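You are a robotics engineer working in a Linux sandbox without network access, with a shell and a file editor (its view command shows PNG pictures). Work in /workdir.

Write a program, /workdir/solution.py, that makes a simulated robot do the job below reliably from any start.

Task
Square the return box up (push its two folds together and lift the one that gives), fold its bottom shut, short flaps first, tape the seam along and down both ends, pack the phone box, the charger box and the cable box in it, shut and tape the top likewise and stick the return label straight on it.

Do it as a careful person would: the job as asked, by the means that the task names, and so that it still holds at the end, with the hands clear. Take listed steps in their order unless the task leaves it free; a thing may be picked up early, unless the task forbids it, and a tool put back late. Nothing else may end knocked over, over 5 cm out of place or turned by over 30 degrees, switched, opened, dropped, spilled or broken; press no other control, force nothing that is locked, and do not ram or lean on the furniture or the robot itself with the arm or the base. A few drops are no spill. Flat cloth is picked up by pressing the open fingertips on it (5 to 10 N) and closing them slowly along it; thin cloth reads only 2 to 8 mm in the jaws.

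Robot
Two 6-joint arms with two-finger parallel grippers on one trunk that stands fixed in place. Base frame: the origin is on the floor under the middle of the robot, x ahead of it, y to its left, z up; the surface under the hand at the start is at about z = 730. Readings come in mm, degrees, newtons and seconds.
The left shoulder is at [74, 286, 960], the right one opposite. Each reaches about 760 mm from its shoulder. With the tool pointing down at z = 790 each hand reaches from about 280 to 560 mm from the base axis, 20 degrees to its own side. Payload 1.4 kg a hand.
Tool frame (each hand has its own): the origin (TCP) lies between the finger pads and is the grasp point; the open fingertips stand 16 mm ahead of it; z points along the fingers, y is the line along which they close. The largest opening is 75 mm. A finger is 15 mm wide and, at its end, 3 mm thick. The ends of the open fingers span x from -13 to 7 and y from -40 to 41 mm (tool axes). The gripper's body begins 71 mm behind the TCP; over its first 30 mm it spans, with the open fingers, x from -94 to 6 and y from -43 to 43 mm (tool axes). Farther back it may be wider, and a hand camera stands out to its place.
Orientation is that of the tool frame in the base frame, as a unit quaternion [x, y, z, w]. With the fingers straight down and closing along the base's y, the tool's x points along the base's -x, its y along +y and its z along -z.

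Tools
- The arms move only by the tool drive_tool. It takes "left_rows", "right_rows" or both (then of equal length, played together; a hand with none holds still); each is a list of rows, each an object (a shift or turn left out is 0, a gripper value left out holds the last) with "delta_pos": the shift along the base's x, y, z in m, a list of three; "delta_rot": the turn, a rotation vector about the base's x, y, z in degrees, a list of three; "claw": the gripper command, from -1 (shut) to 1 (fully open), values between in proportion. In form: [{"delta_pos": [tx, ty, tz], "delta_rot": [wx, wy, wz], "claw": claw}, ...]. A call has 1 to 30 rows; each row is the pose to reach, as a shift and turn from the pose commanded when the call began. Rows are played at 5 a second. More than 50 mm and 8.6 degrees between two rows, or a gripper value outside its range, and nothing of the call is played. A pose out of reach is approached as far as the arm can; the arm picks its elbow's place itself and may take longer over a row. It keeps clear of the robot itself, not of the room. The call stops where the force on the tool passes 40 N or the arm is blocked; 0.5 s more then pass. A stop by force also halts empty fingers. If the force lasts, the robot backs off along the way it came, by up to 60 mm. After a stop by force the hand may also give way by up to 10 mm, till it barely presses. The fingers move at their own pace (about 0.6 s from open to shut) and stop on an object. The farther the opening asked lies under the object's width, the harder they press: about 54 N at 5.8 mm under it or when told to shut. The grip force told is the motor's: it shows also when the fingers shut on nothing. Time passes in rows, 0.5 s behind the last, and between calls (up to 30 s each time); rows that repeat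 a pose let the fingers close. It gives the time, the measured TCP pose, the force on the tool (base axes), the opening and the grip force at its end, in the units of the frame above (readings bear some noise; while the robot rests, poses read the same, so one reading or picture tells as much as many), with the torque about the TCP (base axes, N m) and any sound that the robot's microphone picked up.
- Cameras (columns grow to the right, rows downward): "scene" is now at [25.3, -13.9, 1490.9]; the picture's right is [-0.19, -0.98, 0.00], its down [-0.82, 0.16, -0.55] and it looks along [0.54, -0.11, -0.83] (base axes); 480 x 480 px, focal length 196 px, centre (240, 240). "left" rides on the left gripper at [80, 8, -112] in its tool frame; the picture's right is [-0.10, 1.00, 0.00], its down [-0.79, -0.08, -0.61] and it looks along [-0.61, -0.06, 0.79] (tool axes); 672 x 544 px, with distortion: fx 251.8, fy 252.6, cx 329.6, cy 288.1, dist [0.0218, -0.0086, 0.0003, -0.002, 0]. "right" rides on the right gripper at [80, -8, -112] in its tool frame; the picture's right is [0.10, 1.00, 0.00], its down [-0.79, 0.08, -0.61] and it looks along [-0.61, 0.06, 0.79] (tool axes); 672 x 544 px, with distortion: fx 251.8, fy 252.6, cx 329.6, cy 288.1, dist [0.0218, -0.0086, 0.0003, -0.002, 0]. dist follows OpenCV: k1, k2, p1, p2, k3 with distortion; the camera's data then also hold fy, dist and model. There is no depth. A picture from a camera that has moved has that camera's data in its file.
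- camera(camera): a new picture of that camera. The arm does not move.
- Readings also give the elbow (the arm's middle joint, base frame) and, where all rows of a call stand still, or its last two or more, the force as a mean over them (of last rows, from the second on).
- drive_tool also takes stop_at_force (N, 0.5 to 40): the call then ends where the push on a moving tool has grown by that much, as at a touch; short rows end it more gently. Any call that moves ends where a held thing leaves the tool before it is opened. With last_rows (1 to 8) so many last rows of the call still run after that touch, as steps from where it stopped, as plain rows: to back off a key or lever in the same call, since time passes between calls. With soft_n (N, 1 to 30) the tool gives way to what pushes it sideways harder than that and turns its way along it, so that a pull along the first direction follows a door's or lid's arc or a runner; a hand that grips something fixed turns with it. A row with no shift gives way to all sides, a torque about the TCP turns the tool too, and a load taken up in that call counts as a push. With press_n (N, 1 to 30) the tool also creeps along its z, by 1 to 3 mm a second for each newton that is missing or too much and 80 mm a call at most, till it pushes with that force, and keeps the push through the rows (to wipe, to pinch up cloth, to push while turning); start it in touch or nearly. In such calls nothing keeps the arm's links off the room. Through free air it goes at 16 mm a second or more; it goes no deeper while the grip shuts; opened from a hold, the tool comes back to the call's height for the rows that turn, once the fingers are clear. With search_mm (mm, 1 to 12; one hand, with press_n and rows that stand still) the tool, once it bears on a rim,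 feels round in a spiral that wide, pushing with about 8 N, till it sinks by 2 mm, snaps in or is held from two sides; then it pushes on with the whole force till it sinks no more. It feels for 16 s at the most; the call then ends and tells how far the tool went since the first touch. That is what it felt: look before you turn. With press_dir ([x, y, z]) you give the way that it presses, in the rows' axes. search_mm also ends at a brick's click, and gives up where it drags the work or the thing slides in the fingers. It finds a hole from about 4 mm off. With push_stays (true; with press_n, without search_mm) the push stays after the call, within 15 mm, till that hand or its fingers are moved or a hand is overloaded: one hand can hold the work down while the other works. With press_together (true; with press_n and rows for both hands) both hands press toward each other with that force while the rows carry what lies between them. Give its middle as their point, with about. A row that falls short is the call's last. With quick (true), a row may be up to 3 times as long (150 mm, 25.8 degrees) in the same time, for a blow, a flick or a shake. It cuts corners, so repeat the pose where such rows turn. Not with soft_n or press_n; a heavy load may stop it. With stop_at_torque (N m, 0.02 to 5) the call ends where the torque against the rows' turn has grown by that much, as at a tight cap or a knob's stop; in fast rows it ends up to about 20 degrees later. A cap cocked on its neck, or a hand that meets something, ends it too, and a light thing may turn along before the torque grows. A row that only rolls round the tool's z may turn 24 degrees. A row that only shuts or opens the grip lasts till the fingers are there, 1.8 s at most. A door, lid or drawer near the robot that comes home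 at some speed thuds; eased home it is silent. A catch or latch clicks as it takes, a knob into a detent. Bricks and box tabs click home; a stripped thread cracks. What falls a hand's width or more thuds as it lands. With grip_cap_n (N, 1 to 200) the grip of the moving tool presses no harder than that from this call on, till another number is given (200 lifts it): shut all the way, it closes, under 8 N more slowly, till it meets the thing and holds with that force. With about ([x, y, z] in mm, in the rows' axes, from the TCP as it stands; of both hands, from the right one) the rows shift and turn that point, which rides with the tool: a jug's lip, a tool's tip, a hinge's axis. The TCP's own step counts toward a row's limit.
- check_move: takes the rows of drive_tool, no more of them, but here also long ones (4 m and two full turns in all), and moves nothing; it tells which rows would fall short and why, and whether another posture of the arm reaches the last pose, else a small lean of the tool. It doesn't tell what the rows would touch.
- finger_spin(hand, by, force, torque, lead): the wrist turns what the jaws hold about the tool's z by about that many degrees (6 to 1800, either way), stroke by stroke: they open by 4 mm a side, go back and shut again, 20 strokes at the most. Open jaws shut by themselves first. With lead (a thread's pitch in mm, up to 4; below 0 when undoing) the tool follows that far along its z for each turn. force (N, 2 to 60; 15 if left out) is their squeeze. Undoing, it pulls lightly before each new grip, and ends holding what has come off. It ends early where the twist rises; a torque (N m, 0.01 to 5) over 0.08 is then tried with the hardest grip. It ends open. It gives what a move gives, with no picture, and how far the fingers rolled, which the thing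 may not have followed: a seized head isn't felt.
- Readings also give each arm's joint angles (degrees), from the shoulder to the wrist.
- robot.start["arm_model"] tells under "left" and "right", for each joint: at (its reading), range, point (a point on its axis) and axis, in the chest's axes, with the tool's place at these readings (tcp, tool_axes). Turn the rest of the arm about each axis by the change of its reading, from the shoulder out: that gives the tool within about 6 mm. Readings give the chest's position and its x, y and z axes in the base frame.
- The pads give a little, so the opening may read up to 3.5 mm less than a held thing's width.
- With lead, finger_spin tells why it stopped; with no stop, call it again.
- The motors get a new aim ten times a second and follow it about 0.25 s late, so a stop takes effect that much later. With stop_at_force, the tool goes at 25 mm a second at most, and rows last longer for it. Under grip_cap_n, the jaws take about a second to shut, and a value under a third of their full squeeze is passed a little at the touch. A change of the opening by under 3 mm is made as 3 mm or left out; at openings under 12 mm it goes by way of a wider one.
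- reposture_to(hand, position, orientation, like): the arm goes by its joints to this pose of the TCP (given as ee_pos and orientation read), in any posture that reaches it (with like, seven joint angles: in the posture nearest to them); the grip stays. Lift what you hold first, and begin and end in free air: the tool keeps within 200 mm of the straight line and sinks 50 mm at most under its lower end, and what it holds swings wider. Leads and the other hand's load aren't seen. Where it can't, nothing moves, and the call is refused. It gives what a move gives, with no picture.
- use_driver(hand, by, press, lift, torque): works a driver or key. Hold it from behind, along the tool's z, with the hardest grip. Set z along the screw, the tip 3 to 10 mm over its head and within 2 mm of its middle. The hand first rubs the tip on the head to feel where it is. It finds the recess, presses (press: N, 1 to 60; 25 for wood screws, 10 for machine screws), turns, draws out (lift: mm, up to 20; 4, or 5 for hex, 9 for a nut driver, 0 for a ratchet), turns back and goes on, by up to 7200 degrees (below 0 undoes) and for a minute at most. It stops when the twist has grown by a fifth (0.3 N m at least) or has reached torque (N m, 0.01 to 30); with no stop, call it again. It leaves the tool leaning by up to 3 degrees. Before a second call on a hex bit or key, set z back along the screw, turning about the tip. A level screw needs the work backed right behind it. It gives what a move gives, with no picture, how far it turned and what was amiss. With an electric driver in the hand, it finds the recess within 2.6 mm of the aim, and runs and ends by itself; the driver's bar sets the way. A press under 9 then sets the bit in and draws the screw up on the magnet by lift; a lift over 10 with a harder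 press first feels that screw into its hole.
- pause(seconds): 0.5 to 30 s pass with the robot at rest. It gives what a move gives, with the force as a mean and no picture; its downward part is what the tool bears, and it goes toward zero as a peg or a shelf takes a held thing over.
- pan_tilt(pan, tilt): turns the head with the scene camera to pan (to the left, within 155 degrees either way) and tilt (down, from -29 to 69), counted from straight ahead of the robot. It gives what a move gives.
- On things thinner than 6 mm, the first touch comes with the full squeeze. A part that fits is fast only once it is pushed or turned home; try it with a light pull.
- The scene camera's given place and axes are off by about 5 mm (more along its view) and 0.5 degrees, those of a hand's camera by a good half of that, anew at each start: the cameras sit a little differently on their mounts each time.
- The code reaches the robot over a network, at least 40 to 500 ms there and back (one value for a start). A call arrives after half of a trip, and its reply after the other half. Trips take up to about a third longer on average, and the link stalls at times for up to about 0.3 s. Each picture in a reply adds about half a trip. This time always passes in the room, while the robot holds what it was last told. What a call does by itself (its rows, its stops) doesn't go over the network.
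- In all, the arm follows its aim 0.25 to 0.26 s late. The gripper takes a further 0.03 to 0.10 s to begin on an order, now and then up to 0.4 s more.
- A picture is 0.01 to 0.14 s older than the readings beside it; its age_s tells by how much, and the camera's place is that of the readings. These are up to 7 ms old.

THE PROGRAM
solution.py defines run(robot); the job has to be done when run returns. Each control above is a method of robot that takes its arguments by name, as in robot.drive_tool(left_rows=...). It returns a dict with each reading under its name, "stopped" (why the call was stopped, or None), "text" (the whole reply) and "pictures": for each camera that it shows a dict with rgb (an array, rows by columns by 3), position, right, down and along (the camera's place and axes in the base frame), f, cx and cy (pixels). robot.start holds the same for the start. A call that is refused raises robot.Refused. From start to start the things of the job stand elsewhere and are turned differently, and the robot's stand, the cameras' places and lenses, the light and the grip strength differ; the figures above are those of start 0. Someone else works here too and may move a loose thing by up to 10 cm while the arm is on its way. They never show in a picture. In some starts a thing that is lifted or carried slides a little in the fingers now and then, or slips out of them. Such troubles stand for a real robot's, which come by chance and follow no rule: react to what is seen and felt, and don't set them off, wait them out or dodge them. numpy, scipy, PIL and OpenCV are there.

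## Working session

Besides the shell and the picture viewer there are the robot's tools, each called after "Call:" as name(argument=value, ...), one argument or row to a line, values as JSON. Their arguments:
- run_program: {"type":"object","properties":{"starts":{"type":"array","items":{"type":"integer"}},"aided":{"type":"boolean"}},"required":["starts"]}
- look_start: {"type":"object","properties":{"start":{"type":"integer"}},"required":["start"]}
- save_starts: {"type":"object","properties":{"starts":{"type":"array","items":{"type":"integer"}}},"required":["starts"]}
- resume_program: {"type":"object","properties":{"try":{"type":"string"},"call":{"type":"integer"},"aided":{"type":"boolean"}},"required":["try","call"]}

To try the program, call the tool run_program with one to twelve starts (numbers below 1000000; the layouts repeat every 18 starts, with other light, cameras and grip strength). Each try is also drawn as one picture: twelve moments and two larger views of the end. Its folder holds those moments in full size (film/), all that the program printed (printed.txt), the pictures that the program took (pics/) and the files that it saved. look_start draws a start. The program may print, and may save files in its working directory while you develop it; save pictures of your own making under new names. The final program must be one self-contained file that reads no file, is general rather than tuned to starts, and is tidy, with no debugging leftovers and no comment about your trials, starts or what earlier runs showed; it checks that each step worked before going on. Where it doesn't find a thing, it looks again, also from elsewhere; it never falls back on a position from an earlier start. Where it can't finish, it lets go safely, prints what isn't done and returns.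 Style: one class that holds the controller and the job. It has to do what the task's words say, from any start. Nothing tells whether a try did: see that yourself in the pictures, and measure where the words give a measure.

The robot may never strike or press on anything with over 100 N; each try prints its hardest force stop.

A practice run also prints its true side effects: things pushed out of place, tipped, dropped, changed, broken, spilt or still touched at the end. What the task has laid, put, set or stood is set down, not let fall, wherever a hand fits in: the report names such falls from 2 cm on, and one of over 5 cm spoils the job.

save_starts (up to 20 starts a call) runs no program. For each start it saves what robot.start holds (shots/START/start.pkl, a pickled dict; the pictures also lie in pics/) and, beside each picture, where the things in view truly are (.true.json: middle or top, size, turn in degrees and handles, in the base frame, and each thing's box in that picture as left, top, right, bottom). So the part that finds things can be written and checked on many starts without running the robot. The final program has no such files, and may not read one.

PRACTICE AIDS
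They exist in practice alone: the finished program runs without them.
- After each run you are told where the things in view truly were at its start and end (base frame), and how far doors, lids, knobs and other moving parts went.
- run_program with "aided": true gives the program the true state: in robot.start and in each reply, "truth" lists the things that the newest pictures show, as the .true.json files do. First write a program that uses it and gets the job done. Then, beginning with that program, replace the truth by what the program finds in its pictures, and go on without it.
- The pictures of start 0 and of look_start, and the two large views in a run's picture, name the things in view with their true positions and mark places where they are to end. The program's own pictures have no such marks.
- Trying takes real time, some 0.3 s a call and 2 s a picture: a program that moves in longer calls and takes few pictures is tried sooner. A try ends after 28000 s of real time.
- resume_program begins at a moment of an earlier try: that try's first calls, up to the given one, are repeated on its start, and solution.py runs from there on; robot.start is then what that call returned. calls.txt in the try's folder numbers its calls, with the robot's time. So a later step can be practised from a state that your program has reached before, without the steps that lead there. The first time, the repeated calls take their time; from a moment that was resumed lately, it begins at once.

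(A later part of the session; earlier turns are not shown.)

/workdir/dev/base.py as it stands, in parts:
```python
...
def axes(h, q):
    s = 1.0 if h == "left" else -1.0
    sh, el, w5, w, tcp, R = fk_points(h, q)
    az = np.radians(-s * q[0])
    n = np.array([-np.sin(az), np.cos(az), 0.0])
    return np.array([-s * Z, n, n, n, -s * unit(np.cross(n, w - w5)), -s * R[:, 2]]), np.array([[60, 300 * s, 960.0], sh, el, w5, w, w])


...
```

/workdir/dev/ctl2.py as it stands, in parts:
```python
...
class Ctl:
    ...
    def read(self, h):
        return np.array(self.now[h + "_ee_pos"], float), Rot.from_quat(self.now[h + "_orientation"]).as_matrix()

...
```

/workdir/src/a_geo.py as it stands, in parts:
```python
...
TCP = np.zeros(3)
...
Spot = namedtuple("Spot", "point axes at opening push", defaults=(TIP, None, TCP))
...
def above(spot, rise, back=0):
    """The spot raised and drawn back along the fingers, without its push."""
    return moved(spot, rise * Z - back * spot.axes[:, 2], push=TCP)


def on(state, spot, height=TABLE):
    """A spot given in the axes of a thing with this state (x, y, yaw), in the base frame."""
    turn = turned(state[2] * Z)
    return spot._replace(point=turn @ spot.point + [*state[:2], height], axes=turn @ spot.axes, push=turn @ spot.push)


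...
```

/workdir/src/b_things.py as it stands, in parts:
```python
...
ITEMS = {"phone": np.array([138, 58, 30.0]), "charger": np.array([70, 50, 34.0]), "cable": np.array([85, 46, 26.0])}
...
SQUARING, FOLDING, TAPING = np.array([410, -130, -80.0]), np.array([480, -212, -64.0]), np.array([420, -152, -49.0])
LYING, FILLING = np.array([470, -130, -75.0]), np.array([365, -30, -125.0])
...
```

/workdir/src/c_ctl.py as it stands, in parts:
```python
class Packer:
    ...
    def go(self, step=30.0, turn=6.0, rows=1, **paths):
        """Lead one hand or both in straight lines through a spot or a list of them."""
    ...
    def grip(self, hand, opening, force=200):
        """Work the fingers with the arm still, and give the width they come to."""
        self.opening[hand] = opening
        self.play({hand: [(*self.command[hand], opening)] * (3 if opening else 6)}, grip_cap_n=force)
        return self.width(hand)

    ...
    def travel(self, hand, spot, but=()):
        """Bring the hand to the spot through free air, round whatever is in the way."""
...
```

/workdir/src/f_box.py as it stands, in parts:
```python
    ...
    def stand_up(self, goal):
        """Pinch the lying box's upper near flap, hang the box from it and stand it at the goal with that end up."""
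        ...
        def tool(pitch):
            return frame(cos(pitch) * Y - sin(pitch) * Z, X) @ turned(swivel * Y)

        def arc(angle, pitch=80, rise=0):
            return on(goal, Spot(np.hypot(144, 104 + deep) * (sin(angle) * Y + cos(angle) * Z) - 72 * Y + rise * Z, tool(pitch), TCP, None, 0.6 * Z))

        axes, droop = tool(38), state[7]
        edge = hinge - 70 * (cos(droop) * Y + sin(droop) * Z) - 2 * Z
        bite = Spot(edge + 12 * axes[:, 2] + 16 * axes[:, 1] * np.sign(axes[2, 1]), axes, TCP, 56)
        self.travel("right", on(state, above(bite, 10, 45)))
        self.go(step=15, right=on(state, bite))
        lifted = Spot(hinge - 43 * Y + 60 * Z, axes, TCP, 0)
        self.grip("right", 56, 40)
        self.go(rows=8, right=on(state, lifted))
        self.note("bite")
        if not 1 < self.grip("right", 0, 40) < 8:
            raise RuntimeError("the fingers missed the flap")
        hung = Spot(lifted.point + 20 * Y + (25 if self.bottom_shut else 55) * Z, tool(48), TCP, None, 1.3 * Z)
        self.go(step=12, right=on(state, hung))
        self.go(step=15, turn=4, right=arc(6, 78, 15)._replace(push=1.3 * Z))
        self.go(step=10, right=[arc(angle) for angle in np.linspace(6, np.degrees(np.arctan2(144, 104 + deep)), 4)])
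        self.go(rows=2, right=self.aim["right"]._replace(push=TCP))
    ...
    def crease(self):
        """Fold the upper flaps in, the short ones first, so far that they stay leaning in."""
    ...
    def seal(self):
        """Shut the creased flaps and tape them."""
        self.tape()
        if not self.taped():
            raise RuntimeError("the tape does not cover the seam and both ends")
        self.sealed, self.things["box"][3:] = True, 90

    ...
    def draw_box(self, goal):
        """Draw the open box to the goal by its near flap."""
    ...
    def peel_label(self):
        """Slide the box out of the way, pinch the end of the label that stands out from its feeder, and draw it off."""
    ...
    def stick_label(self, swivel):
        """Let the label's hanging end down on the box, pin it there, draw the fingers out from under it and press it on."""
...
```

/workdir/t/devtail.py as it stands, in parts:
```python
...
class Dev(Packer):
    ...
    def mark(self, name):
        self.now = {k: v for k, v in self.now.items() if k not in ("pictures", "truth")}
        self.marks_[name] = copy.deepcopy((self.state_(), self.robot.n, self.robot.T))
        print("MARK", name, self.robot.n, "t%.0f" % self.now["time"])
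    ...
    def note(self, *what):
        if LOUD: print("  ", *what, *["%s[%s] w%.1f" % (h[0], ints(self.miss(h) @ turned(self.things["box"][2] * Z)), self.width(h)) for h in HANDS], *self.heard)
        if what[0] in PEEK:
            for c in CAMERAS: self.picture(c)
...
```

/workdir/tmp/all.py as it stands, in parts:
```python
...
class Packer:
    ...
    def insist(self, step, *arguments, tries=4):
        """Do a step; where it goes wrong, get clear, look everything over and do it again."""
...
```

Call:
resume_program(
  try="100_start7",
  call=274,
  aided=true,
)

```text
start 7: the program ran to its end; ended at 662 s after 24 calls; force stops 0; side effects: none; picture: runs/102_start7/film.png
truly, at the start (base frame, mm): return box middle [505.0, -211.0, 732.0], turned -106.0 degrees; phone box middle [645.0, 193.0, 745.0], turned 156.0 degrees; return box inside top [467.0, -199.0, 803.0], turned -106.0 degrees; charger box middle [359.0, 53.0, 747.0], turned -37.0 degrees; cable box middle [525.0, 16.0, 743.0], turned -146.0 degrees; return label middle [647.0, 22.0, 805.0], turned -92.0 degrees; return box front bottom flap middle [427.0, -188.0, 732.0], turned to 0.0 degrees (shut 90.0, open 0.0); return box left bottom flap middle [438.0, -165.0, 738.0], turned to 0.0 degrees (shut 90.0, open 0.0); return box back bottom flap middle [388.0, -322.0, 741.0], turned to 0.0 degrees (shut 90.0, open 0.0); return box left wall middle [512.0, -187.0, 738.0], turned to 2.0 degrees (shut 90.0, open 0.0); return box back wall middle [466.0, -345.0, 741.0], turned to 178.0 degrees (shut 90.0, open 0.0); return box left top flap middle [587.0, -209.0, 738.0], turned to 0.0 degrees (shut 90.0, open 0.0); return box front top flap middle [583.0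, -234.0, 732.0], turned to 0.0 degrees (shut 90.0, open 0.0); return box back top flap middle [544.0, -368.0, 741.0], turned to 0.0 degrees (shut 90.0, open 0.0); label feeder middle [673.0, 21.0, 767.0], turned -92.0 degrees
truly, at the end (base frame, mm): return box middle [494.0, -125.0, 875.0], turned -76.0 degrees; phone box middle [357.0, 201.0, 745.0], turned 180.0 degrees; charger box middle [500.0, 197.0, 747.0], turned 0.0 degrees; cable box middle [332.0, 288.0, 743.0], turned -1.0 degrees; return label middle [647.0, 22.0, 805.0], turned -92.0 degrees; return box front top flap middle [415.0, -145.0, 875.0], turned to -0.0 degrees (shut 90.0, open 0.0); return box left top flap middle [395.0, -50.0, 803.0], turned to 0.0 degrees (shut 90.0, open 0.0); return box right top flap middle [442.0, -238.0, 804.0], turned to 0.0 degrees (shut 90.0, open 0.0); return box front bottom flap middle [538.0, -114.0, 840.0], turned to 90.2 degrees (shut 90.0, open 0.0); return box left wall middle [470.0, -31.0, 803.0], turned to 89.8 degrees (shut 90.0, open 0.0); return box back top flap middle [415.0, -145.0, 732.0], turned to 0.9 degrees (shut 90.0, open 0.0); return box right bottom flap middle [549.0, -174.0, 804.0], turned to 89.9 degrees (shut 90.0, open 0.0); return box back bottom flap middle [538.0, -114.0, 767.0], turned to 90.1 degrees (shut 90.0, open 0.0); return box back wall middle [494.0, -125.0, 732.0], turned to 90.2 degrees (shut 90.0, open 0.0); label feeder middle [673.0, 21.0, 767.0], turned -92.0 degrees; box leaflet middle [776.0, -274.0, 863.0], turned -89.0 degrees
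truly, parts that move: return box front bottom flap turns from 90 (shut) to 0 (open) degrees: 0 at the start, 0 to 90.3 on the way, 90.2 at the end; return box left bottom flap turns from 90 (shut) to 0 (open) degrees: 0 at the start, 0 to 89.9 on the way, 89.9 at the end; return box back bottom flap turns from 90 (shut) to 0 (open) degrees: 0 at the start, 0 to 90.3 on the way, 90.1 at the end; return box left wall turns from 90 (shut) to 0 (open) degrees: 2 at the start, 2 to 89.8 on the way, 89.8 at the end; return box back wall turns from 90 (shut) to 0 (open) degrees: 178 at the start, 90.2 to 178 on the way, 90.2 at the end; return box left top flap turns from 90 (shut) to 0 (open) degrees: 0 at the start, 0 to 0 on the way, 0 at the end; return box front top flap turns from 90 (shut) to 0 (open) degrees: 0 at the start, 0 to 0.8 on the way, -0 at the end; return box back top flap turns from 90 (shut) to 0 (open) degrees: 0 at the start, -0.6 to 0.9 on the way, 0.9 at the end
look#0 box  436 -153 -46 91 92 92 90 89 | err 0 1 -1 1 2 2 0 -2 | exp -7 -1 -3 | 0.92 292
   hung l[1 1 4] w0.0 r[-4 -1 -1] w0.0 snap
   down l[4 -1 8] w0.0 r[-2 3 7] w0.0 snap
look#3 box  481 -127 -76 90 3 0 2 -3 | err -1 -1 0 180 3 0 1 -3 | exp 2 0 1 | 0.90 289
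MARK lying 293 t647
   bite l[1 -2 -2] w0.0 r[0 -1 -3] w0.0 snap
ERR 298 RuntimeError('the fingers missed the flap') [('script', 1726), ('stand_up', 1191)]
end 298 t662 cpu 2
```

View /workdir/runs/102_start7/film.png

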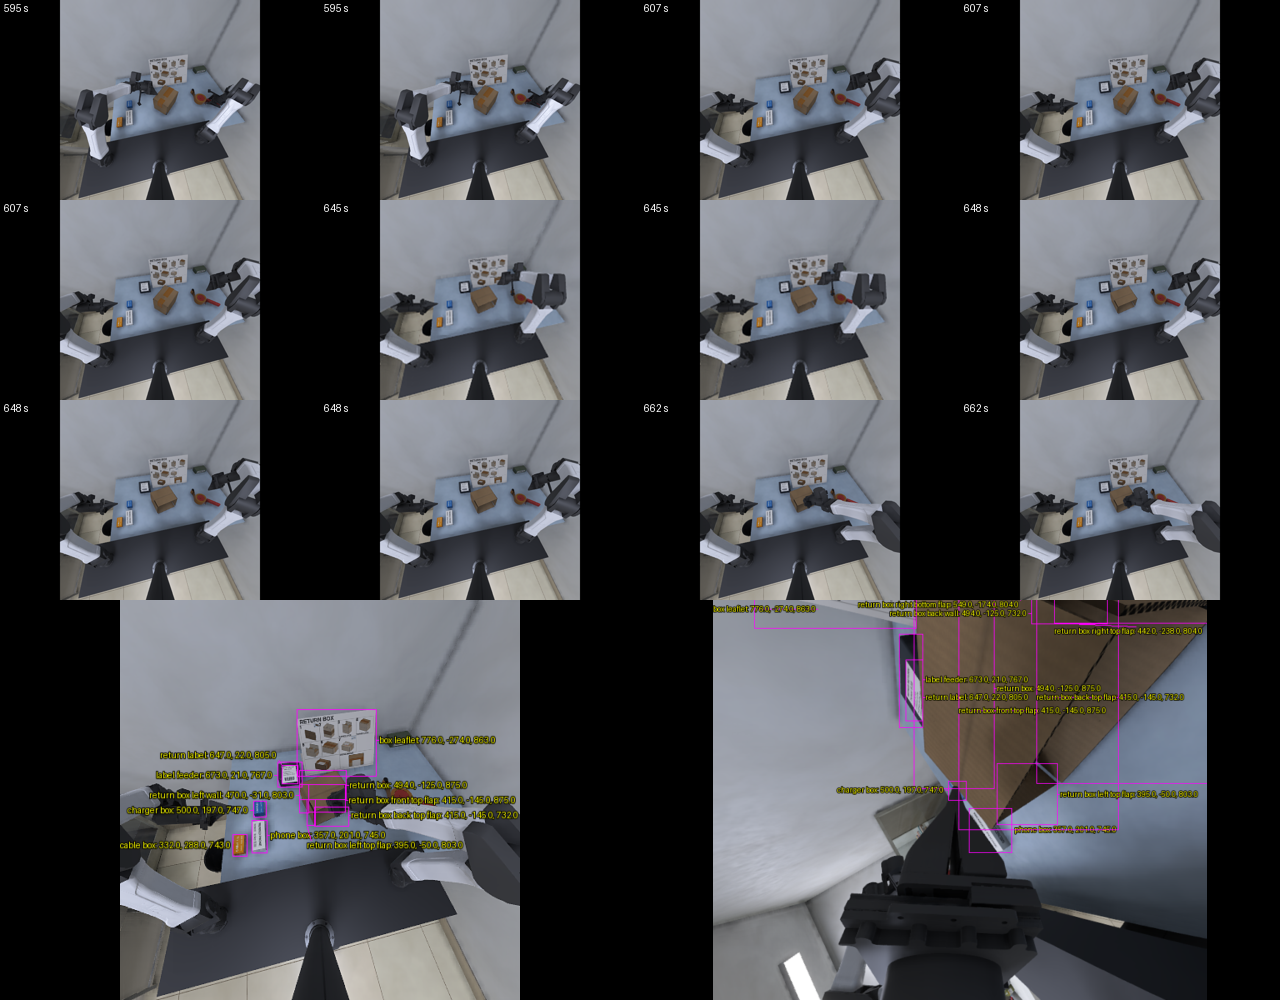

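```bash
cd /workdir && tail -12 runs/102_start7/calls.txt | cut -c1-260; grep -n "def upright\|def stand\|def hang" -A42 dev/lib.py | head -150
```

```text
287 636.8 s drive_tool
288 638.6 s drive_tool
289 644.8 s drive_tool
290 647.4 s drive_tool
291 647.7 s camera
292 648.0 s camera
293 648.4 s camera
294 654.7 s drive_tool
295 656.2 s drive_tool
296 657.6 s drive_tool
297 660.0 s drive_tool
298 662.0 s drive_tool
160:def standing(c, tag="box"):
161-    """middle, direction of the long walls (to the right), of the short walls (away) and the rim's height"""
162-    m, K = boxpose(c, tag)
163-    T = c.T
164-    ax = lambda *ns: next(np.array(T[n]["axis"]) * [1, 1, 0] for n in ns if n in T)
165-    e = "bottom" if K[2, 1] < 0 else "top"
166-    u = unit(ax("back %s flap" % e, "front %s flap" % e)); w = unit(ax("right %s flap" % e, "left %s flap" % e))
167-    u, w = u * -np.sign(u[1]), w * np.sign(w[0])
168-    m = np.mean([T["%s %s flap" % (s, e)]["pivot"] for s in ("left", "right")], axis=0)
169-    if type(c.robot).__name__ == "Fake" and "expect_u" in c.mem: return c.mem["expect"], c.mem["expect_u"], np.cross(Z, c.mem["expect_u"])
170-    return m, u, w
171-
172-def shorts(c, m, u, w, angles, rho=52, tilt=(45, 15), first=0):
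173-    n = np.cross(w, Z)
174-    def hands(a, out=0):
175-        a = np.radians(a)
176-        P = []
177-        for s in (-1, 1):
178-            t = np.radians(tilt[s > 0])
179-            R = frame(-Z * np.cos(t) - s * n * np.sin(t), -w)
180-            d, nn = -s * n * np.sin(a) + Z * np.cos(a), s * n * np.cos(a) + Z * np.sin(a)
181-            P.append(at(m + s * 95 * u - 38 * w + rho * d + (6 + out) * nn, R))
182-        return P
183-    L, R = hands(0, 30)
184-    c.play({"left": c.arc("left", c.aim["left"], *L, -1), "right": c.arc("right", c.aim["right"], *R, -1)})
185-    a0 = first
186-    c.both(*hands(first, 3), step=10)
187-    for a, hold in angles:
188-        if hold < 0:
189-            a0 = a
190-            c.both(*hands(a, 3), step=15); boxpose(c, "back to %d" % a); continue
191-        rows = [hands(k) for k in np.arange(a0, a + (.1 if a > a0 else -.1), 5 if a > a0 else -5)]
192-        c.play({h: [r[i] + (None,) for r in rows] for i, h in enumerate(HANDS)})
193-        if hold: wait(c, hold)
194-        c.show("a%d" % a, ["right"]); boxpose(c, "a%d" % a)
195-        a0 = a
196-    return hands
197-
198-def flipped(t): return frame(-Z, X) @ rot(Y, t)
199-def default(t): return frame(-Z, -X) @ rot(Y, -t)
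200-GRIP, ROLLER, GCOM = np.array([-48, -17, -4.]), np.array([140.5, -49.5, 0]), np.array([10, -5, 0.])
201-
202-def gunpose(c):
```

```bash
cd /workdir && python3 - <<'E'
import re
s=open('src/f_box.py').read()
s=s.replace("""        bite = Spot(edge + 12 * axes[:, 2] + 16 * axes[:, 1] * np.sign(axes[2, 1]), axes, TCP, 56)
        self.travel("right", on(state, above(bite, 10, 45)))
        self.go(step=15, right=on(state, bite))
        lifted = Spot(hinge - 43 * Y + 60 * Z, axes, TCP, 0)
        self.grip("right", 56, 40)
""","""        bite = Spot(edge + 15 * axes[:, 2] + 13 * axes[:, 1] * np.sign(axes[2, 1]), axes, TCP, 66)
        self.travel("right", on(state, above(bite, 0, 55)))
        self.note("before")
        self.go(step=15, right=on(state, bite))
        self.note("at")
        lifted = Spot(hinge - 43 * Y + 60 * Z, axes, TCP, 0)
        self.grip("right", 66, 40)
""")
open('src/f_box.py','w').write(s)
E
cat > t/s1.py <<'E'

RESUME, LOUD, RETRY, PEEK = ("102", "lying"), True, True, ("before", "at")
def script(p):
    p.stand_up(FILLING); p.mark("upright")
    for n in ITEMS:
        p.insist(p.pack, n); p.mark(n)
    p.draw_box(FOLDING); p.mark("drawn")
E
./mk s1
```

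```text
1729 solution.py
```

Call:
resume_program(
  try="102_start7",
  call=293,
  aided=true,
)

```text
start 7: the program ran to its end; ended at 664 s after 11 calls; force stops 0; side effects: none; picture: runs/103_start7/film.png
truly, at the start (base frame, mm): return box middle [505.0, -211.0, 732.0], turned -106.0 degrees; phone box middle [645.0, 193.0, 745.0], turned 156.0 degrees; return box inside top [467.0, -199.0, 803.0], turned -106.0 degrees; charger box middle [359.0, 53.0, 747.0], turned -37.0 degrees; cable box middle [525.0, 16.0, 743.0], turned -146.0 degrees; return label middle [647.0, 22.0, 805.0], turned -92.0 degrees; return box front bottom flap middle [427.0, -188.0, 732.0], turned to 0.0 degrees (shut 90.0, open 0.0); return box left bottom flap middle [438.0, -165.0, 738.0], turned to 0.0 degrees (shut 90.0, open 0.0); return box back bottom flap middle [388.0, -322.0, 741.0], turned to 0.0 degrees (shut 90.0, open 0.0); return box left wall middle [512.0, -187.0, 738.0], turned to 2.0 degrees (shut 90.0, open 0.0); return box back wall middle [466.0, -345.0, 741.0], turned to 178.0 degrees (shut 90.0, open 0.0); return box left top flap middle [587.0, -209.0, 738.0], turned to 0.0 degrees (shut 90.0, open 0.0); return box front top flap middle [583.0, -234.0, 732.0], turned to 0.0 degrees (shut 90.0, open 0.0); return box back top flap middle [544.0, -368.0, 741.0], turned to 0.0 degrees (shut 90.0, open 0.0); label feeder middle [673.0, 21.0, 767.0], turned -92.0 degrees
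truly, at the end (base frame, mm): return box middle [474.0, -130.0, 875.0], turned -74.0 degrees; phone box middle [357.0, 201.0, 745.0], turned 180.0 degrees; charger box middle [500.0, 197.0, 747.0], turned 0.0 degrees; cable box middle [332.0, 288.0, 743.0], turned -1.0 degrees; return label middle [647.0, 22.0, 805.0], turned -92.0 degrees; return box front top flap middle [396.0, -152.0, 876.0], turned to -0.5 degrees (shut 90.0, open 0.0); return box front bottom flap middle [518.0, -118.0, 840.0], turned to 90.2 degrees (shut 90.0, open 0.0); return box left top flap middle [374.0, -58.0, 803.0], turned to 0.0 degrees (shut 90.0, open 0.0); return box right top flap middle [426.0, -245.0, 804.0], turned to 0.0 degrees (shut 90.0, open 0.0); return box left wall middle [448.0, -37.0, 803.0], turned to 89.8 degrees (shut 90.0, open 0.0); return box right bottom flap middle [531.0, -178.0, 804.0], turned to 89.9 degrees (shut 90.0, open 0.0); return box back top flap middle [396.0, -153.0, 733.0], turned to 1.3 degrees (shut 90.0, open 0.0); return box back bottom flap middle [518.0, -118.0, 767.0], turned to 90.1 degrees (shut 90.0, open 0.0); return box back wall middle [475.0, -130.0, 732.0], turned to 90.2 degrees (shut 90.0, open 0.0); label feeder middle [673.0, 21.0, 767.0], turned -92.0 degrees; box leaflet middle [776.0, -274.0, 863.0], turned -89.0 degrees
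truly, parts that move: return box front bottom flap turns from 90 (shut) to 0 (open) degrees: 0 at the start, 0 to 90.3 on the way, 90.2 at the end; return box left bottom flap turns from 90 (shut) to 0 (open) degrees: 0 at the start, 0 to 89.9 on the way, 89.9 at the end; return box back bottom flap turns from 90 (shut) to 0 (open) degrees: 0 at the start, 0 to 90.3 on the way, 90.1 at the end; return box left wall turns from 90 (shut) to 0 (open) degrees: 2 at the start, 2 to 89.8 on the way, 89.8 at the end; return box back wall turns from 90 (shut) to 0 (open) degrees: 178 at the start, 90.2 to 178 on the way, 90.2 at the end; return box left top flap turns from 90 (shut) to 0 (open) degrees: 0 at the start, 0 to 0 on the way, 0 at the end; return box front top flap turns from 90 (shut) to 0 (open) degrees: 0 at the start, -0.5 to 0.8 on the way, -0.5 at the end; return box back top flap turns from 90 (shut) to 0 (open) degrees: 0 at the start, -0.6 to 1.3 on the way, 1.3 at the end
   before l[1 -2 -2] w0.0 r[1 -1 -1] w66.0 snap
   at l[1 -2 -2] w0.0 r[2 -2 -1] w66.0 snap
   bite l[1 -2 -2] w0.0 r[0 -1 -3] w0.0 snap
ERR 304 RuntimeError('the fingers missed the flap') [('script', 1726), ('stand_up', 1193)]
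end 304 t664 cpu 1
```

```bash
cd /workdir && cat t/show.py && ls runs/103_start7/pics && python3 t/show.py 103 '2,5,3' 0.9
```

```text
# show.py run first[,last] [scale]: overlays of logged looks
exec(open('/workdir/t/off.py').read())
import types
sys.modules["devspot"] = types.ModuleType("devspot"); sys.modules["devspot"].Spot = Spot
def load(run): return pickle.load(open(glob.glob('/workdir/runs/%s*/log.pkl'%run)[0],'rb'))
def restore(l):
    p=Packer.__new__(Packer); p.__dict__.update(copy.deepcopy(l['state'])); p.robot=Replay([dict(now=p.now)])
    return p
def view(p,l):
    p.robot.pic=dict(l['pic'],rgb=cv2.imdecode(l['pic']['rgb'],1)); return p.picture(l['camera'])
import copy
if __name__=='__main__':
    L=load(sys.argv[1]); ims=[]; k=float(sys.argv[3]) if len(sys.argv)>3 else .75
    for i in eval(sys.argv[2]):
        l=L[i]; p=restore(l); v=view(p,l)
        if 'found' in l: p.things[l['name']]=l['found']
        im=overlay(p,v,[l.get('name','box')] if len(sys.argv)<5 else sys.argv[4].split())
        if l['camera']=='scene': im=np.ascontiguousarray(im[100:644,200:872])
        cv2.putText(im,str(i),(5,25),0,.8,(255,255,0),2); ims.append(scale(im,k))
    montage(ims)
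346_right.json
346_right.png
348_scene.json
348_scene.png
349_left.json
349_left.png
350_right.json
350_right.png
352_scene.json
352_scene.png
353_left.json
353_left.png
354_right.json
354_right.png
```

View /workdir/tmp/a.png

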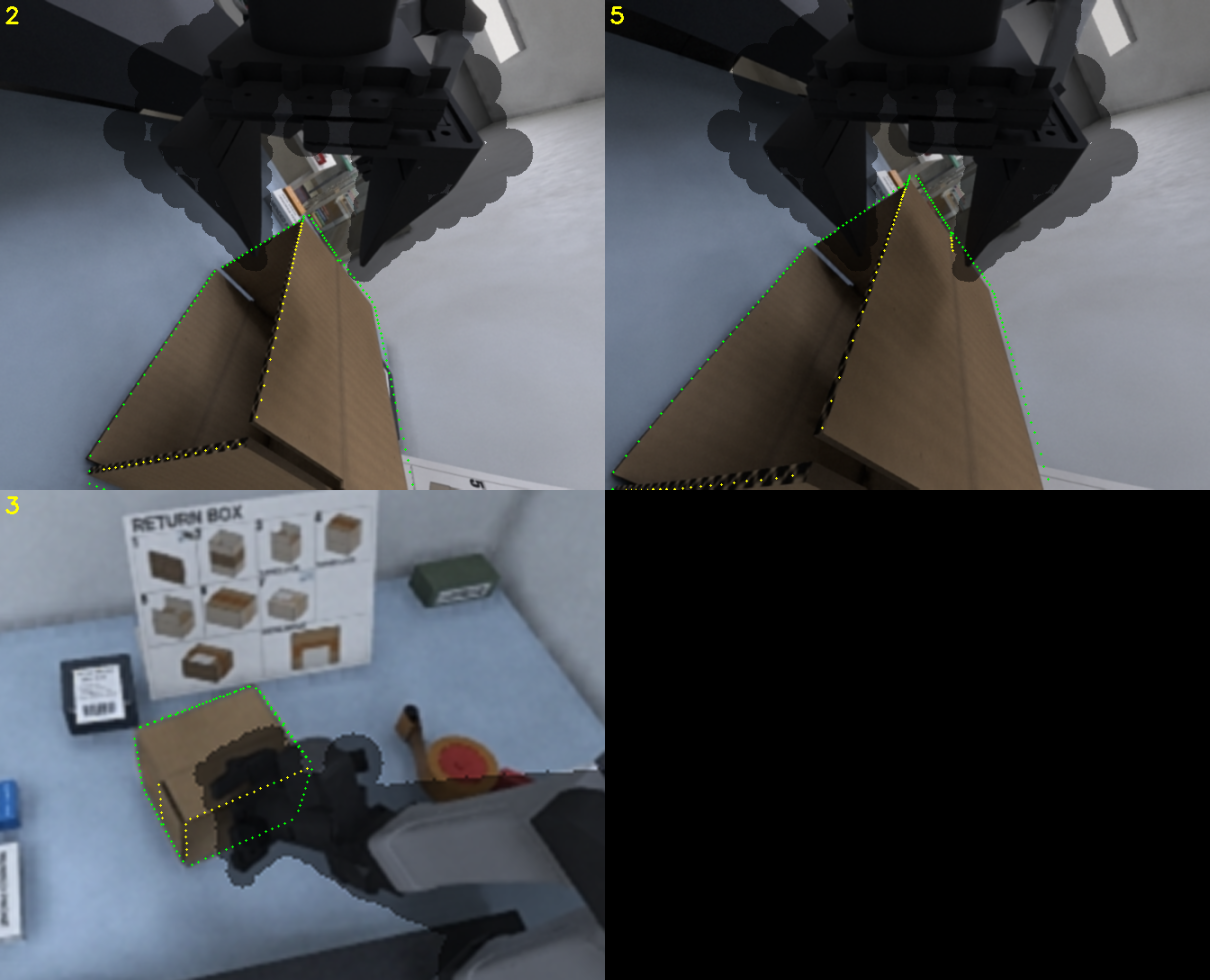

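```bash
cd /workdir && grep -n "^def " dev/lib.py | tr '\n' ' ' | cut -c1-2500; echo; grep -ln "stand" dev/*.py | head -30
```

```text
2:def flat(c): 8:def wait(c, s): 11:def square(c, upto=125): 50:def boxpose(c, tag="", cam="scene"): 71:def level(m, K): 75:def turnflat(c, goal, u2): 88:def clampflip(c, m, u, to, u2=None, F=4, w=35, tau=24, d0=40, deg=90, lift=None, half=96): 119:def tipup(c, m, K, to, yaw=0, h="right", t0=38, verbose=True, deep=116, skew=0): 160:def standing(c, tag="box"): 172:def shorts(c, m, u, w, angles, rho=52, tilt=(45, 15), first=0): 198:def flipped(t): return frame(-Z, X) @ rot(Y, t) 199:def default(t): return frame(-Z, -X) @ rot(Y, -t) 202:def gunpose(c): 207:def turngun(c, to, yaw, hold=default(20)): 226:def takegun(c, t=15): 238:def gpoint(c, a): 241:def gunat(c, pos, th, d=Y): 247:def gunshow(c, tag, d=Y): 253:def guntruth(c): 258:def holdpose(m, u, w, s=-60, dz=2, tilt=42): 262:def pinchturn(c, m, u, w, k, upto=72, beta=25, rho=54, F=3): 282:def holdshorts(c, m, u, w, dz): 286:def roll(c, m, u, a, z, th, F=(0, 0), **kw): 294:def rshow(c, m, u, tag): 305:def peek(c, h, cam, target, claw=1): 309:def holdlongs(c, m, u, w, F=18): 318:def longs2(c, m, u, w, beta=25, rho=54): 353:def shorts2(c, m, u, w, rho=57, N=4.3, end="bottom"): 409:def longs2(c, m, u, w, k, to=None, az=None, beta=18, rho=54, between=None): 434:def tape(c, m, u, w, part): 474:def putgun(c, g, G): 487:def pivot(c, m, u, w, to, az, F=5.0): 518:def pack(c, name, m, u, w): 547:def dragbox(c, m, u, to, az): 563:def shove(c, m, u, to, az): 579:def labeltool(d, pitch, side=1): 583:def labelshow(c, tag): 

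dev/dry.py
dev/e11.py
dev/e13.py
dev/e14.py
dev/e15.py
dev/e16.py
dev/e17.py
dev/e18.py
dev/e19.py
dev/e20.py
dev/e21.py
dev/e22.py
dev/e23.py
dev/e24.py
dev/e25.py
dev/e26.py
dev/e27.py
dev/e28.py
dev/e29.py
dev/e30.py
dev/e31.py
dev/e32.py
dev/e33.py
dev/e34.py
dev/e35.py
dev/e36.py
dev/e37.py
dev/e38.py
dev/e39.py
dev/e40.py
```

```bash
cd /workdir && sed -n 119,159p dev/lib.py; sed -n 487,546p dev/lib.py; grep -n "tipup(.*deep" dev/e*.py | tail -3
```

```text
def tipup(c, m, K, to, yaw=0, h="right", t0=38, verbose=True, deep=116, skew=0):
    """pinch the upper near flap and tip the tube over its far edge"""
    u, v = K[:, 0], K[:, 1]
    def tool(t, v):
        t = np.radians(t)
        return frame(np.cos(t) * v - np.sin(t) * Z, np.cross(v, Z) * (1 if h == "right" else -1)) @ rot(Y, -skew)
    def hold(a):
        s = a / 90
        Ka = rot(Z, yaw * s) @ rot(-u, a) @ K
        ma = m + (np.r_[to, 0] - m) * s
        ma[2] = 730 + 116 * np.sin(np.radians(a)) + 74 * np.cos(np.radians(a))
        return ma + Ka @ [0, -104, 72], tool(np.clip(a, t0, 80), rot(Z, yaw * s) @ v)
    R = tool(t0, v)
    upw = R[:, 1] * np.sign(R[2, 1])
    edge = m + K @ [0, -116, 70]
    p = edge + 12 * R[:, 2] + 16 * upw
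    c.swing(h, p - 45 * R[:, 2] + 10 * Z, R, 0.5)
    c.go(h, p, step=15); c.show("in", [h], np.zeros(3))
    if verbose: boxpose(c, "in")
    P = m + K @ [0, -104, 72] + [15, 0, 60]
    c.play({h: [(p + (P - p) * k / 8, R, 0.5 - 1.5 * k / 8) for k in range(1, 9)] + [(P, R, -1)] * 2}, grip_cap_n=40); c.show("grip", [h], np.zeros(3))
    if verbose: boxpose(c, "held")
    c.loads[h] = [(np.array([0, 0, 50.0]), -1.3 * Z)]
    c.go(h, P + [20, 0, 55 if deep > 100 else 25], tool(t0 + 10, v), step=12)
    if verbose: boxpose(c, "hang")
    v2 = rot(Z, yaw) @ v
    foot = np.r_[to, 730] - 72 * v2
    rad, end = np.hypot(144, 104 + deep), np.degrees(np.arctan2(144, 104 + deep))
    arc = lambda a, dz=0: foot + rad * (np.sin(np.radians(a)) * v2 + np.cos(np.radians(a)) * Z) + dz * Z
    c.go(h, arc(6, 15), tool(78, v2), step=15, turn=4)
    if verbose: boxpose(c, "over")
    for a in np.linspace(6, end, 4):
        c.loads[h] = [(np.array([0, 0, 50.0]), -0.6 * Z)]
        c.go(h, arc(a), tool(80, v2), step=10)
        if verbose: boxpose(c, "a%d" % a)
    c.loads[h] = []
    c.grip(h, -0.3)
    c.go(h, c.aim[h][0] + 45 * Z - 10 * v2, tool(68, v2))
    c.go(h, c.aim[h][0] + [0, -150, 30]); c.park(h)
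    return boxpose(c, "stood")

def pivot(c, m, u, w, to, az, F=5.0):
    """hang the bottom-up box between two fingertips so that it swings onto its far wall"""
    def hands(p, u, gap, load=0, bear=0):
        w = np.cross(Z, u)
        t = np.radians(74)
        RL = frame(u * np.sin(t) - Z * np.cos(t), -u)
        RR = frame(unit(w - Z) - 0.7 * u, -w - Z + 0.15 * u)
        a, b = np.array([-11., 0, 16]), np.array([-3., 37.5 * np.sign(RR[:, 1] @ u), 16])
        return {"left": at(p - (99 + gap) * u, RL, a) + (-1, [(a, -load * u - bear * Z)]),
                "right": at(p + (99 + gap) * u - 1.2 * max(0, gap - 8) * unit(w - Z), RR, b) + (1, [(b, load * u - bear * Z)])}
    def run(rows):
        c.play({h: [r[h] for r in rows] for h in HANDS})
    p0 = np.r_[(m - 55 * w)[:2], 832]
    H = hands(p0 + 60 * Z, u, 55)
    c.play({h: c.arc(h, c.aim[h], *H[h][:3]) for h in HANDS})
    run([hands(p0 + z * Z, u, g) for z, g in ((40, 45), (20, 35), (0, 25), (0, 15), (0, 8), (0, 2))])
    c.show("near")
    run([hands(p0, u, 0, F * k / 6) for k in range(1, 7)]); c.show("held"); boxpose(c, "held")
    p1, u1 = np.r_[to, 730 + 130], dirn(az)
    def stage(k, z):
        p = p0 + (p1 - p0) * k; p[2] = z
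        return hands(p, unit(u + (u1 - u) * k), 0, F, 0.65)
    path = lambda k: stage(k, np.interp(k, (0, .25, .5, .75, 1), (832, 872, 899, 912, 909)))
    for k0 in (0, .25, .5, .75):
        run([path(k) for k in np.linspace(k0, k0 + .25, 5)[1:]]); c.show("k%.2f" % k0); boxpose(c)
    for z0, z1 in ((909, 880), (880, 858)):
        run([stage(1, z) for z in np.linspace(z0, z1, 5)[1:]]); boxpose(c)
    run([hands(p1, u1, 0, F * k / 4) for k in (3, 2, 1, 0)] + [hands(p1, u1, 15), hands(p1 + 30 * Z, u1, 30), hands(p1 + 70 * Z, u1, 45)])
    return boxpose(c, "lying")


def pack(c, name, m, u, w):
    h = "left"
    t = c.T[name]
    k, pitch, off, a, b, floor = {"phone box": (0, 16, 24, 0, 0, 738), "charger box": (1, 0, 16, -29, -10, 768), "cable box": (1, 0, 22, 29, -5, 768)}[name]
    size = t["size"]
    def tool(x): return frame(-Z, x) @ rot(Y, pitch)
    def hand(p, x, z): return np.r_[(p + off * x)[:2], z + size[2] - 14 + 16 * np.cos(np.radians(pitch))], tool(x)
    p0 = np.array(t["centre"], float)
    x0 = max((s * dirn(t["yaw"]) for s in (1, -1)), key=lambda x: min(margin(h, *hand(p0, x, z)) for z in (730, 830)))
    p1 = m + a * u + b * w
    x1 = -w if k else max((u, -u), key=lambda x: min(margin(h, *hand(p1, x, z)) for z in (740, 910)))
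    c.swing(h, *hand(p0, x0, 905), 1)
    c.go(h, *hand(p0, x0, 770))
    c.go(h, *hand(p0, x0, 730), step=20)
    c.grip(h, -1, 6, grip_cap_n=20); c.show(name, [h])
    c.go(h, *hand(p0, x0, 905))
    c.loads[h] = [(np.array([-off, 0, 0.]), -(2 if k == 0 else .8) * Z)]
    mid = unit(x0 + x1)
    c.swing(h, *hand(p1, x1, 912)); c.show("over", [h]); c.snap(h)
    c.go(h, *hand(p1, x1, floor + 40), step=20); c.snap(h)
    c.go(h, *hand(p1, x1, floor + 3), step=10); c.show("in", [h])
    c.loads[h] = []
    c.grip(h, (size[1] + 8) / 37.5 - 1, 3)
    c.go(h, *hand(p1, x1, 905), step=25)
    c.snap(h)
    mm, K = boxpose(c, "packed")
    q = np.array(c.T[name]["centre"]) - np.r_[mm[:2], 738]
    print(name, "at", (np.array([u, w, Z]) @ q).round(0), c.T[name]["yaw"], c.T[name].get("tilt"))

dev/e38.py:8:    tipup(c, m, K, (380, 20), -125 - az, deep=50, skew=22)
```

```bash
cd /workdir && python3 - <<'E'
s=open('src/f_box.py').read()
s=s.replace("""        self.note("before")
        self.go(step=15, right=on(state, bite))
        self.note("at")
        lifted = Spot(hinge - 43 * Y + 60 * Z, axes, TCP, 0)
        self.grip("right", 66, 40)
        self.go(rows=8, right=on(state, lifted))
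""","""        self.go(step=15, right=on(state, bite))
        self.grip("right", 0, 40)
        self.note("at")
        lifted = Spot(hinge - 43 * Y + 60 * Z, axes, TCP, 0)
        self.go(rows=8, right=on(state, lifted))
""")
open('src/f_box.py','w').write(s)
E
sed -i 's/("before", "at")/("bite", "at")/' t/s1.py; ./mk s1
```

```text
1728 solution.py
```

Call:
resume_program(
  try="102_start7",
  call=293,
  aided=true,
)

```text
start 7: the program ran to its end; ended at 798 s after 79 calls; force stops 0; side effects: none; picture: runs/104_start7/film.png
truly, at the start (base frame, mm): return box middle [505.0, -211.0, 732.0], turned -106.0 degrees; phone box middle [645.0, 193.0, 745.0], turned 156.0 degrees; return box inside top [467.0, -199.0, 803.0], turned -106.0 degrees; charger box middle [359.0, 53.0, 747.0], turned -37.0 degrees; cable box middle [525.0, 16.0, 743.0], turned -146.0 degrees; return label middle [647.0, 22.0, 805.0], turned -92.0 degrees; return box front bottom flap middle [427.0, -188.0, 732.0], turned to 0.0 degrees (shut 90.0, open 0.0); return box left bottom flap middle [438.0, -165.0, 738.0], turned to 0.0 degrees (shut 90.0, open 0.0); return box back bottom flap middle [388.0, -322.0, 741.0], turned to 0.0 degrees (shut 90.0, open 0.0); return box left wall middle [512.0, -187.0, 738.0], turned to 2.0 degrees (shut 90.0, open 0.0); return box back wall middle [466.0, -345.0, 741.0], turned to 178.0 degrees (shut 90.0, open 0.0); return box left top flap middle [587.0, -209.0, 738.0], turned to 0.0 degrees (shut 90.0, open 0.0); return box front top flap middle [583.0, -234.0, 732.0], turned to 0.0 degrees (shut 90.0, open 0.0); return box back top flap middle [544.0, -368.0, 741.0], turned to 0.0 degrees (shut 90.0,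 open 0.0); label feeder middle [673.0, 21.0, 767.0], turned -92.0 degrees
truly, at the end (base frame, mm): return box middle [545.0, -181.0, 778.0], turned -64.0 degrees; charger box middle [454.0, -188.0, 784.0], turned 26.0 degrees; cable box middle [486.0, -239.0, 780.0], turned 26.0 degrees; return label middle [647.0, 22.0, 805.0], turned -92.0 degrees; red tape gun middle [392.0, -551.0, 759.0], turned 48.0 degrees; return box back top flap middle [416.0, -244.0, 859.0], turned to -0.8 degrees (shut 90.0, open 0.0); return box right top flap middle [523.0, -299.0, 855.0], turned to 0.0 degrees (shut 90.0, open 0.0); return box back wall middle [416.0, -244.0, 777.0], turned to 90.2 degrees (shut 90.0, open 0.0); return box right wall middle [523.0, -299.0, 778.0], turned to 89.8 degrees (shut 90.0, open 0.0); return box right bottom flap middle [507.0, -267.0, 736.0], turned to 89.7 degrees (shut 90.0, open 0.0); return box front top flap middle [546.0, -181.0, 859.0], turned to -0.8 degrees (shut 90.0, open 0.0); return box left top flap middle [438.0, -124.0, 855.0], turned to -1.4 degrees (shut 90.0, open 0.0); return box left wall middle [438.0, -125.0, 777.0], turned to 89.8 degrees (shut 90.0, open 0.0); return box front bottom flap middle [513.0, -196.0, 732.0], turned to 90.0 degrees (shut 90.0, open 0.0); label feeder middle [673.0, 21.0, 767.0], turned -92.0 degrees
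truly, parts that move: return box front bottom flap turns from 90 (shut) to 0 (open) degrees: 0 at the start, 0 to 90.2 on the way, 90 at the end; return box left bottom flap turns from 90 (shut) to 0 (open) degrees: 0 at the start, 0 to 89.9 on the way, 89.7 at the end; return box back bottom flap turns from 90 (shut) to 0 (open) degrees: 0 at the start, 0 to 90.1 on the way, 89.9 at the end; return box left wall turns from 90 (shut) to 0 (open) degrees: 2 at the start, 2 to 89.8 on the way, 89.8 at the end; return box back wall turns from 90 (shut) to 0 (open) degrees: 178 at the start, 90.2 to 178 on the way, 90.2 at the end; return box left top flap turns from 90 (shut) to 0 (open) degrees: 0 at the start, -1.5 to 0 on the way, -1.4 at the end; return box front top flap turns from 90 (shut) to 0 (open) degrees: 0 at the start, -18.9 to 7.9 on the way, -0.8 at the end; return box back top flap turns from 90 (shut) to 0 (open) degrees: 0 at the start, -10.5 to 0.4 on the way, -0.8 at the end
   at l[1 -2 -2] w0.0 r[-2 19 33] w3.0 snap
   bite l[1 -2 -2] w0.0 r[-1 1 0] w2.7 snap
look#6 box  361 -30 -125 90 1 1 -2 2 | err 1 0 0 0 1 1 -2 1 | exp 4 0 0 | 0.94 239
MARK upright 314 t685
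look#9 phone  354 202 0 | err 0 -1 -1 | exp 3 0 0 | 1.00 80
   over l[0 -1 4] w57.9 r[1 0 -1] w25.8 snap
look#10 box  362 -27 -125 90 4 -4 1 1 | err 2 3 0 0 4 -4 1 0 | exp -1 -3 0 | 0.79 200
   packed l[2 6 9] w66.0 r[1 1 0] w25.8 snap
MARK phone 329 t713
look#13 charger  498 200 0 | err 1 1 0 | exp -1 -1 0 | 1.00 56
   over l[-1 -1 1] w49.2 r[1 0 0] w25.8 snap
look#14 box  362 -28 -125 90 0 -1 1 -1 | err 0 1 0 0 2 -1 1 0 | exp 0 0 0 | 0.86 227
   packed l[0 0 1] w58.2 r[1 0 0] w25.8 snap
MARK charger 344 t742
look#17 cable  331 290 0 | err 3 1 0 | exp -1 0 0 | 1.00 60
   over l[1 1 2] w45.0 r[1 0 -1] w25.8 snap
look#18 box  362 -27 -125 90 1 -2 1 -3 | err 1 1 0 0 2 -2 0 -2 | exp 0 0 0 | 0.83 212
   packed l[1 1 3] w54.0 r[1 1 0] w25.8 snap
MARK cable 359 t770
look#21 box  481 -208 -64 90 -2 0 1 -3 | err 0 2 -1 0 -1 0 2 -3 | exp -1 -4 0 | 0.84 285
MARK drawn 372 t797
end 372 t797 cpu 5
```

```bash
cd /workdir && cat > t/s1.py <<'E'

RESUME, LOUD, RETRY, PEEK = ("104", "drawn"), True, True, ()
def script(p):
    p.crease(); p.mark("creased")
    p.seal(); p.mark("sealed")
    s = p.peel_label(); p.mark("peeled")
    p.stick_label(s); p.mark("stuck")
E
./mk s1; python3 t/show.py 104 '11,15,19,22' 0.9
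```

```text
1728 solution.py
```

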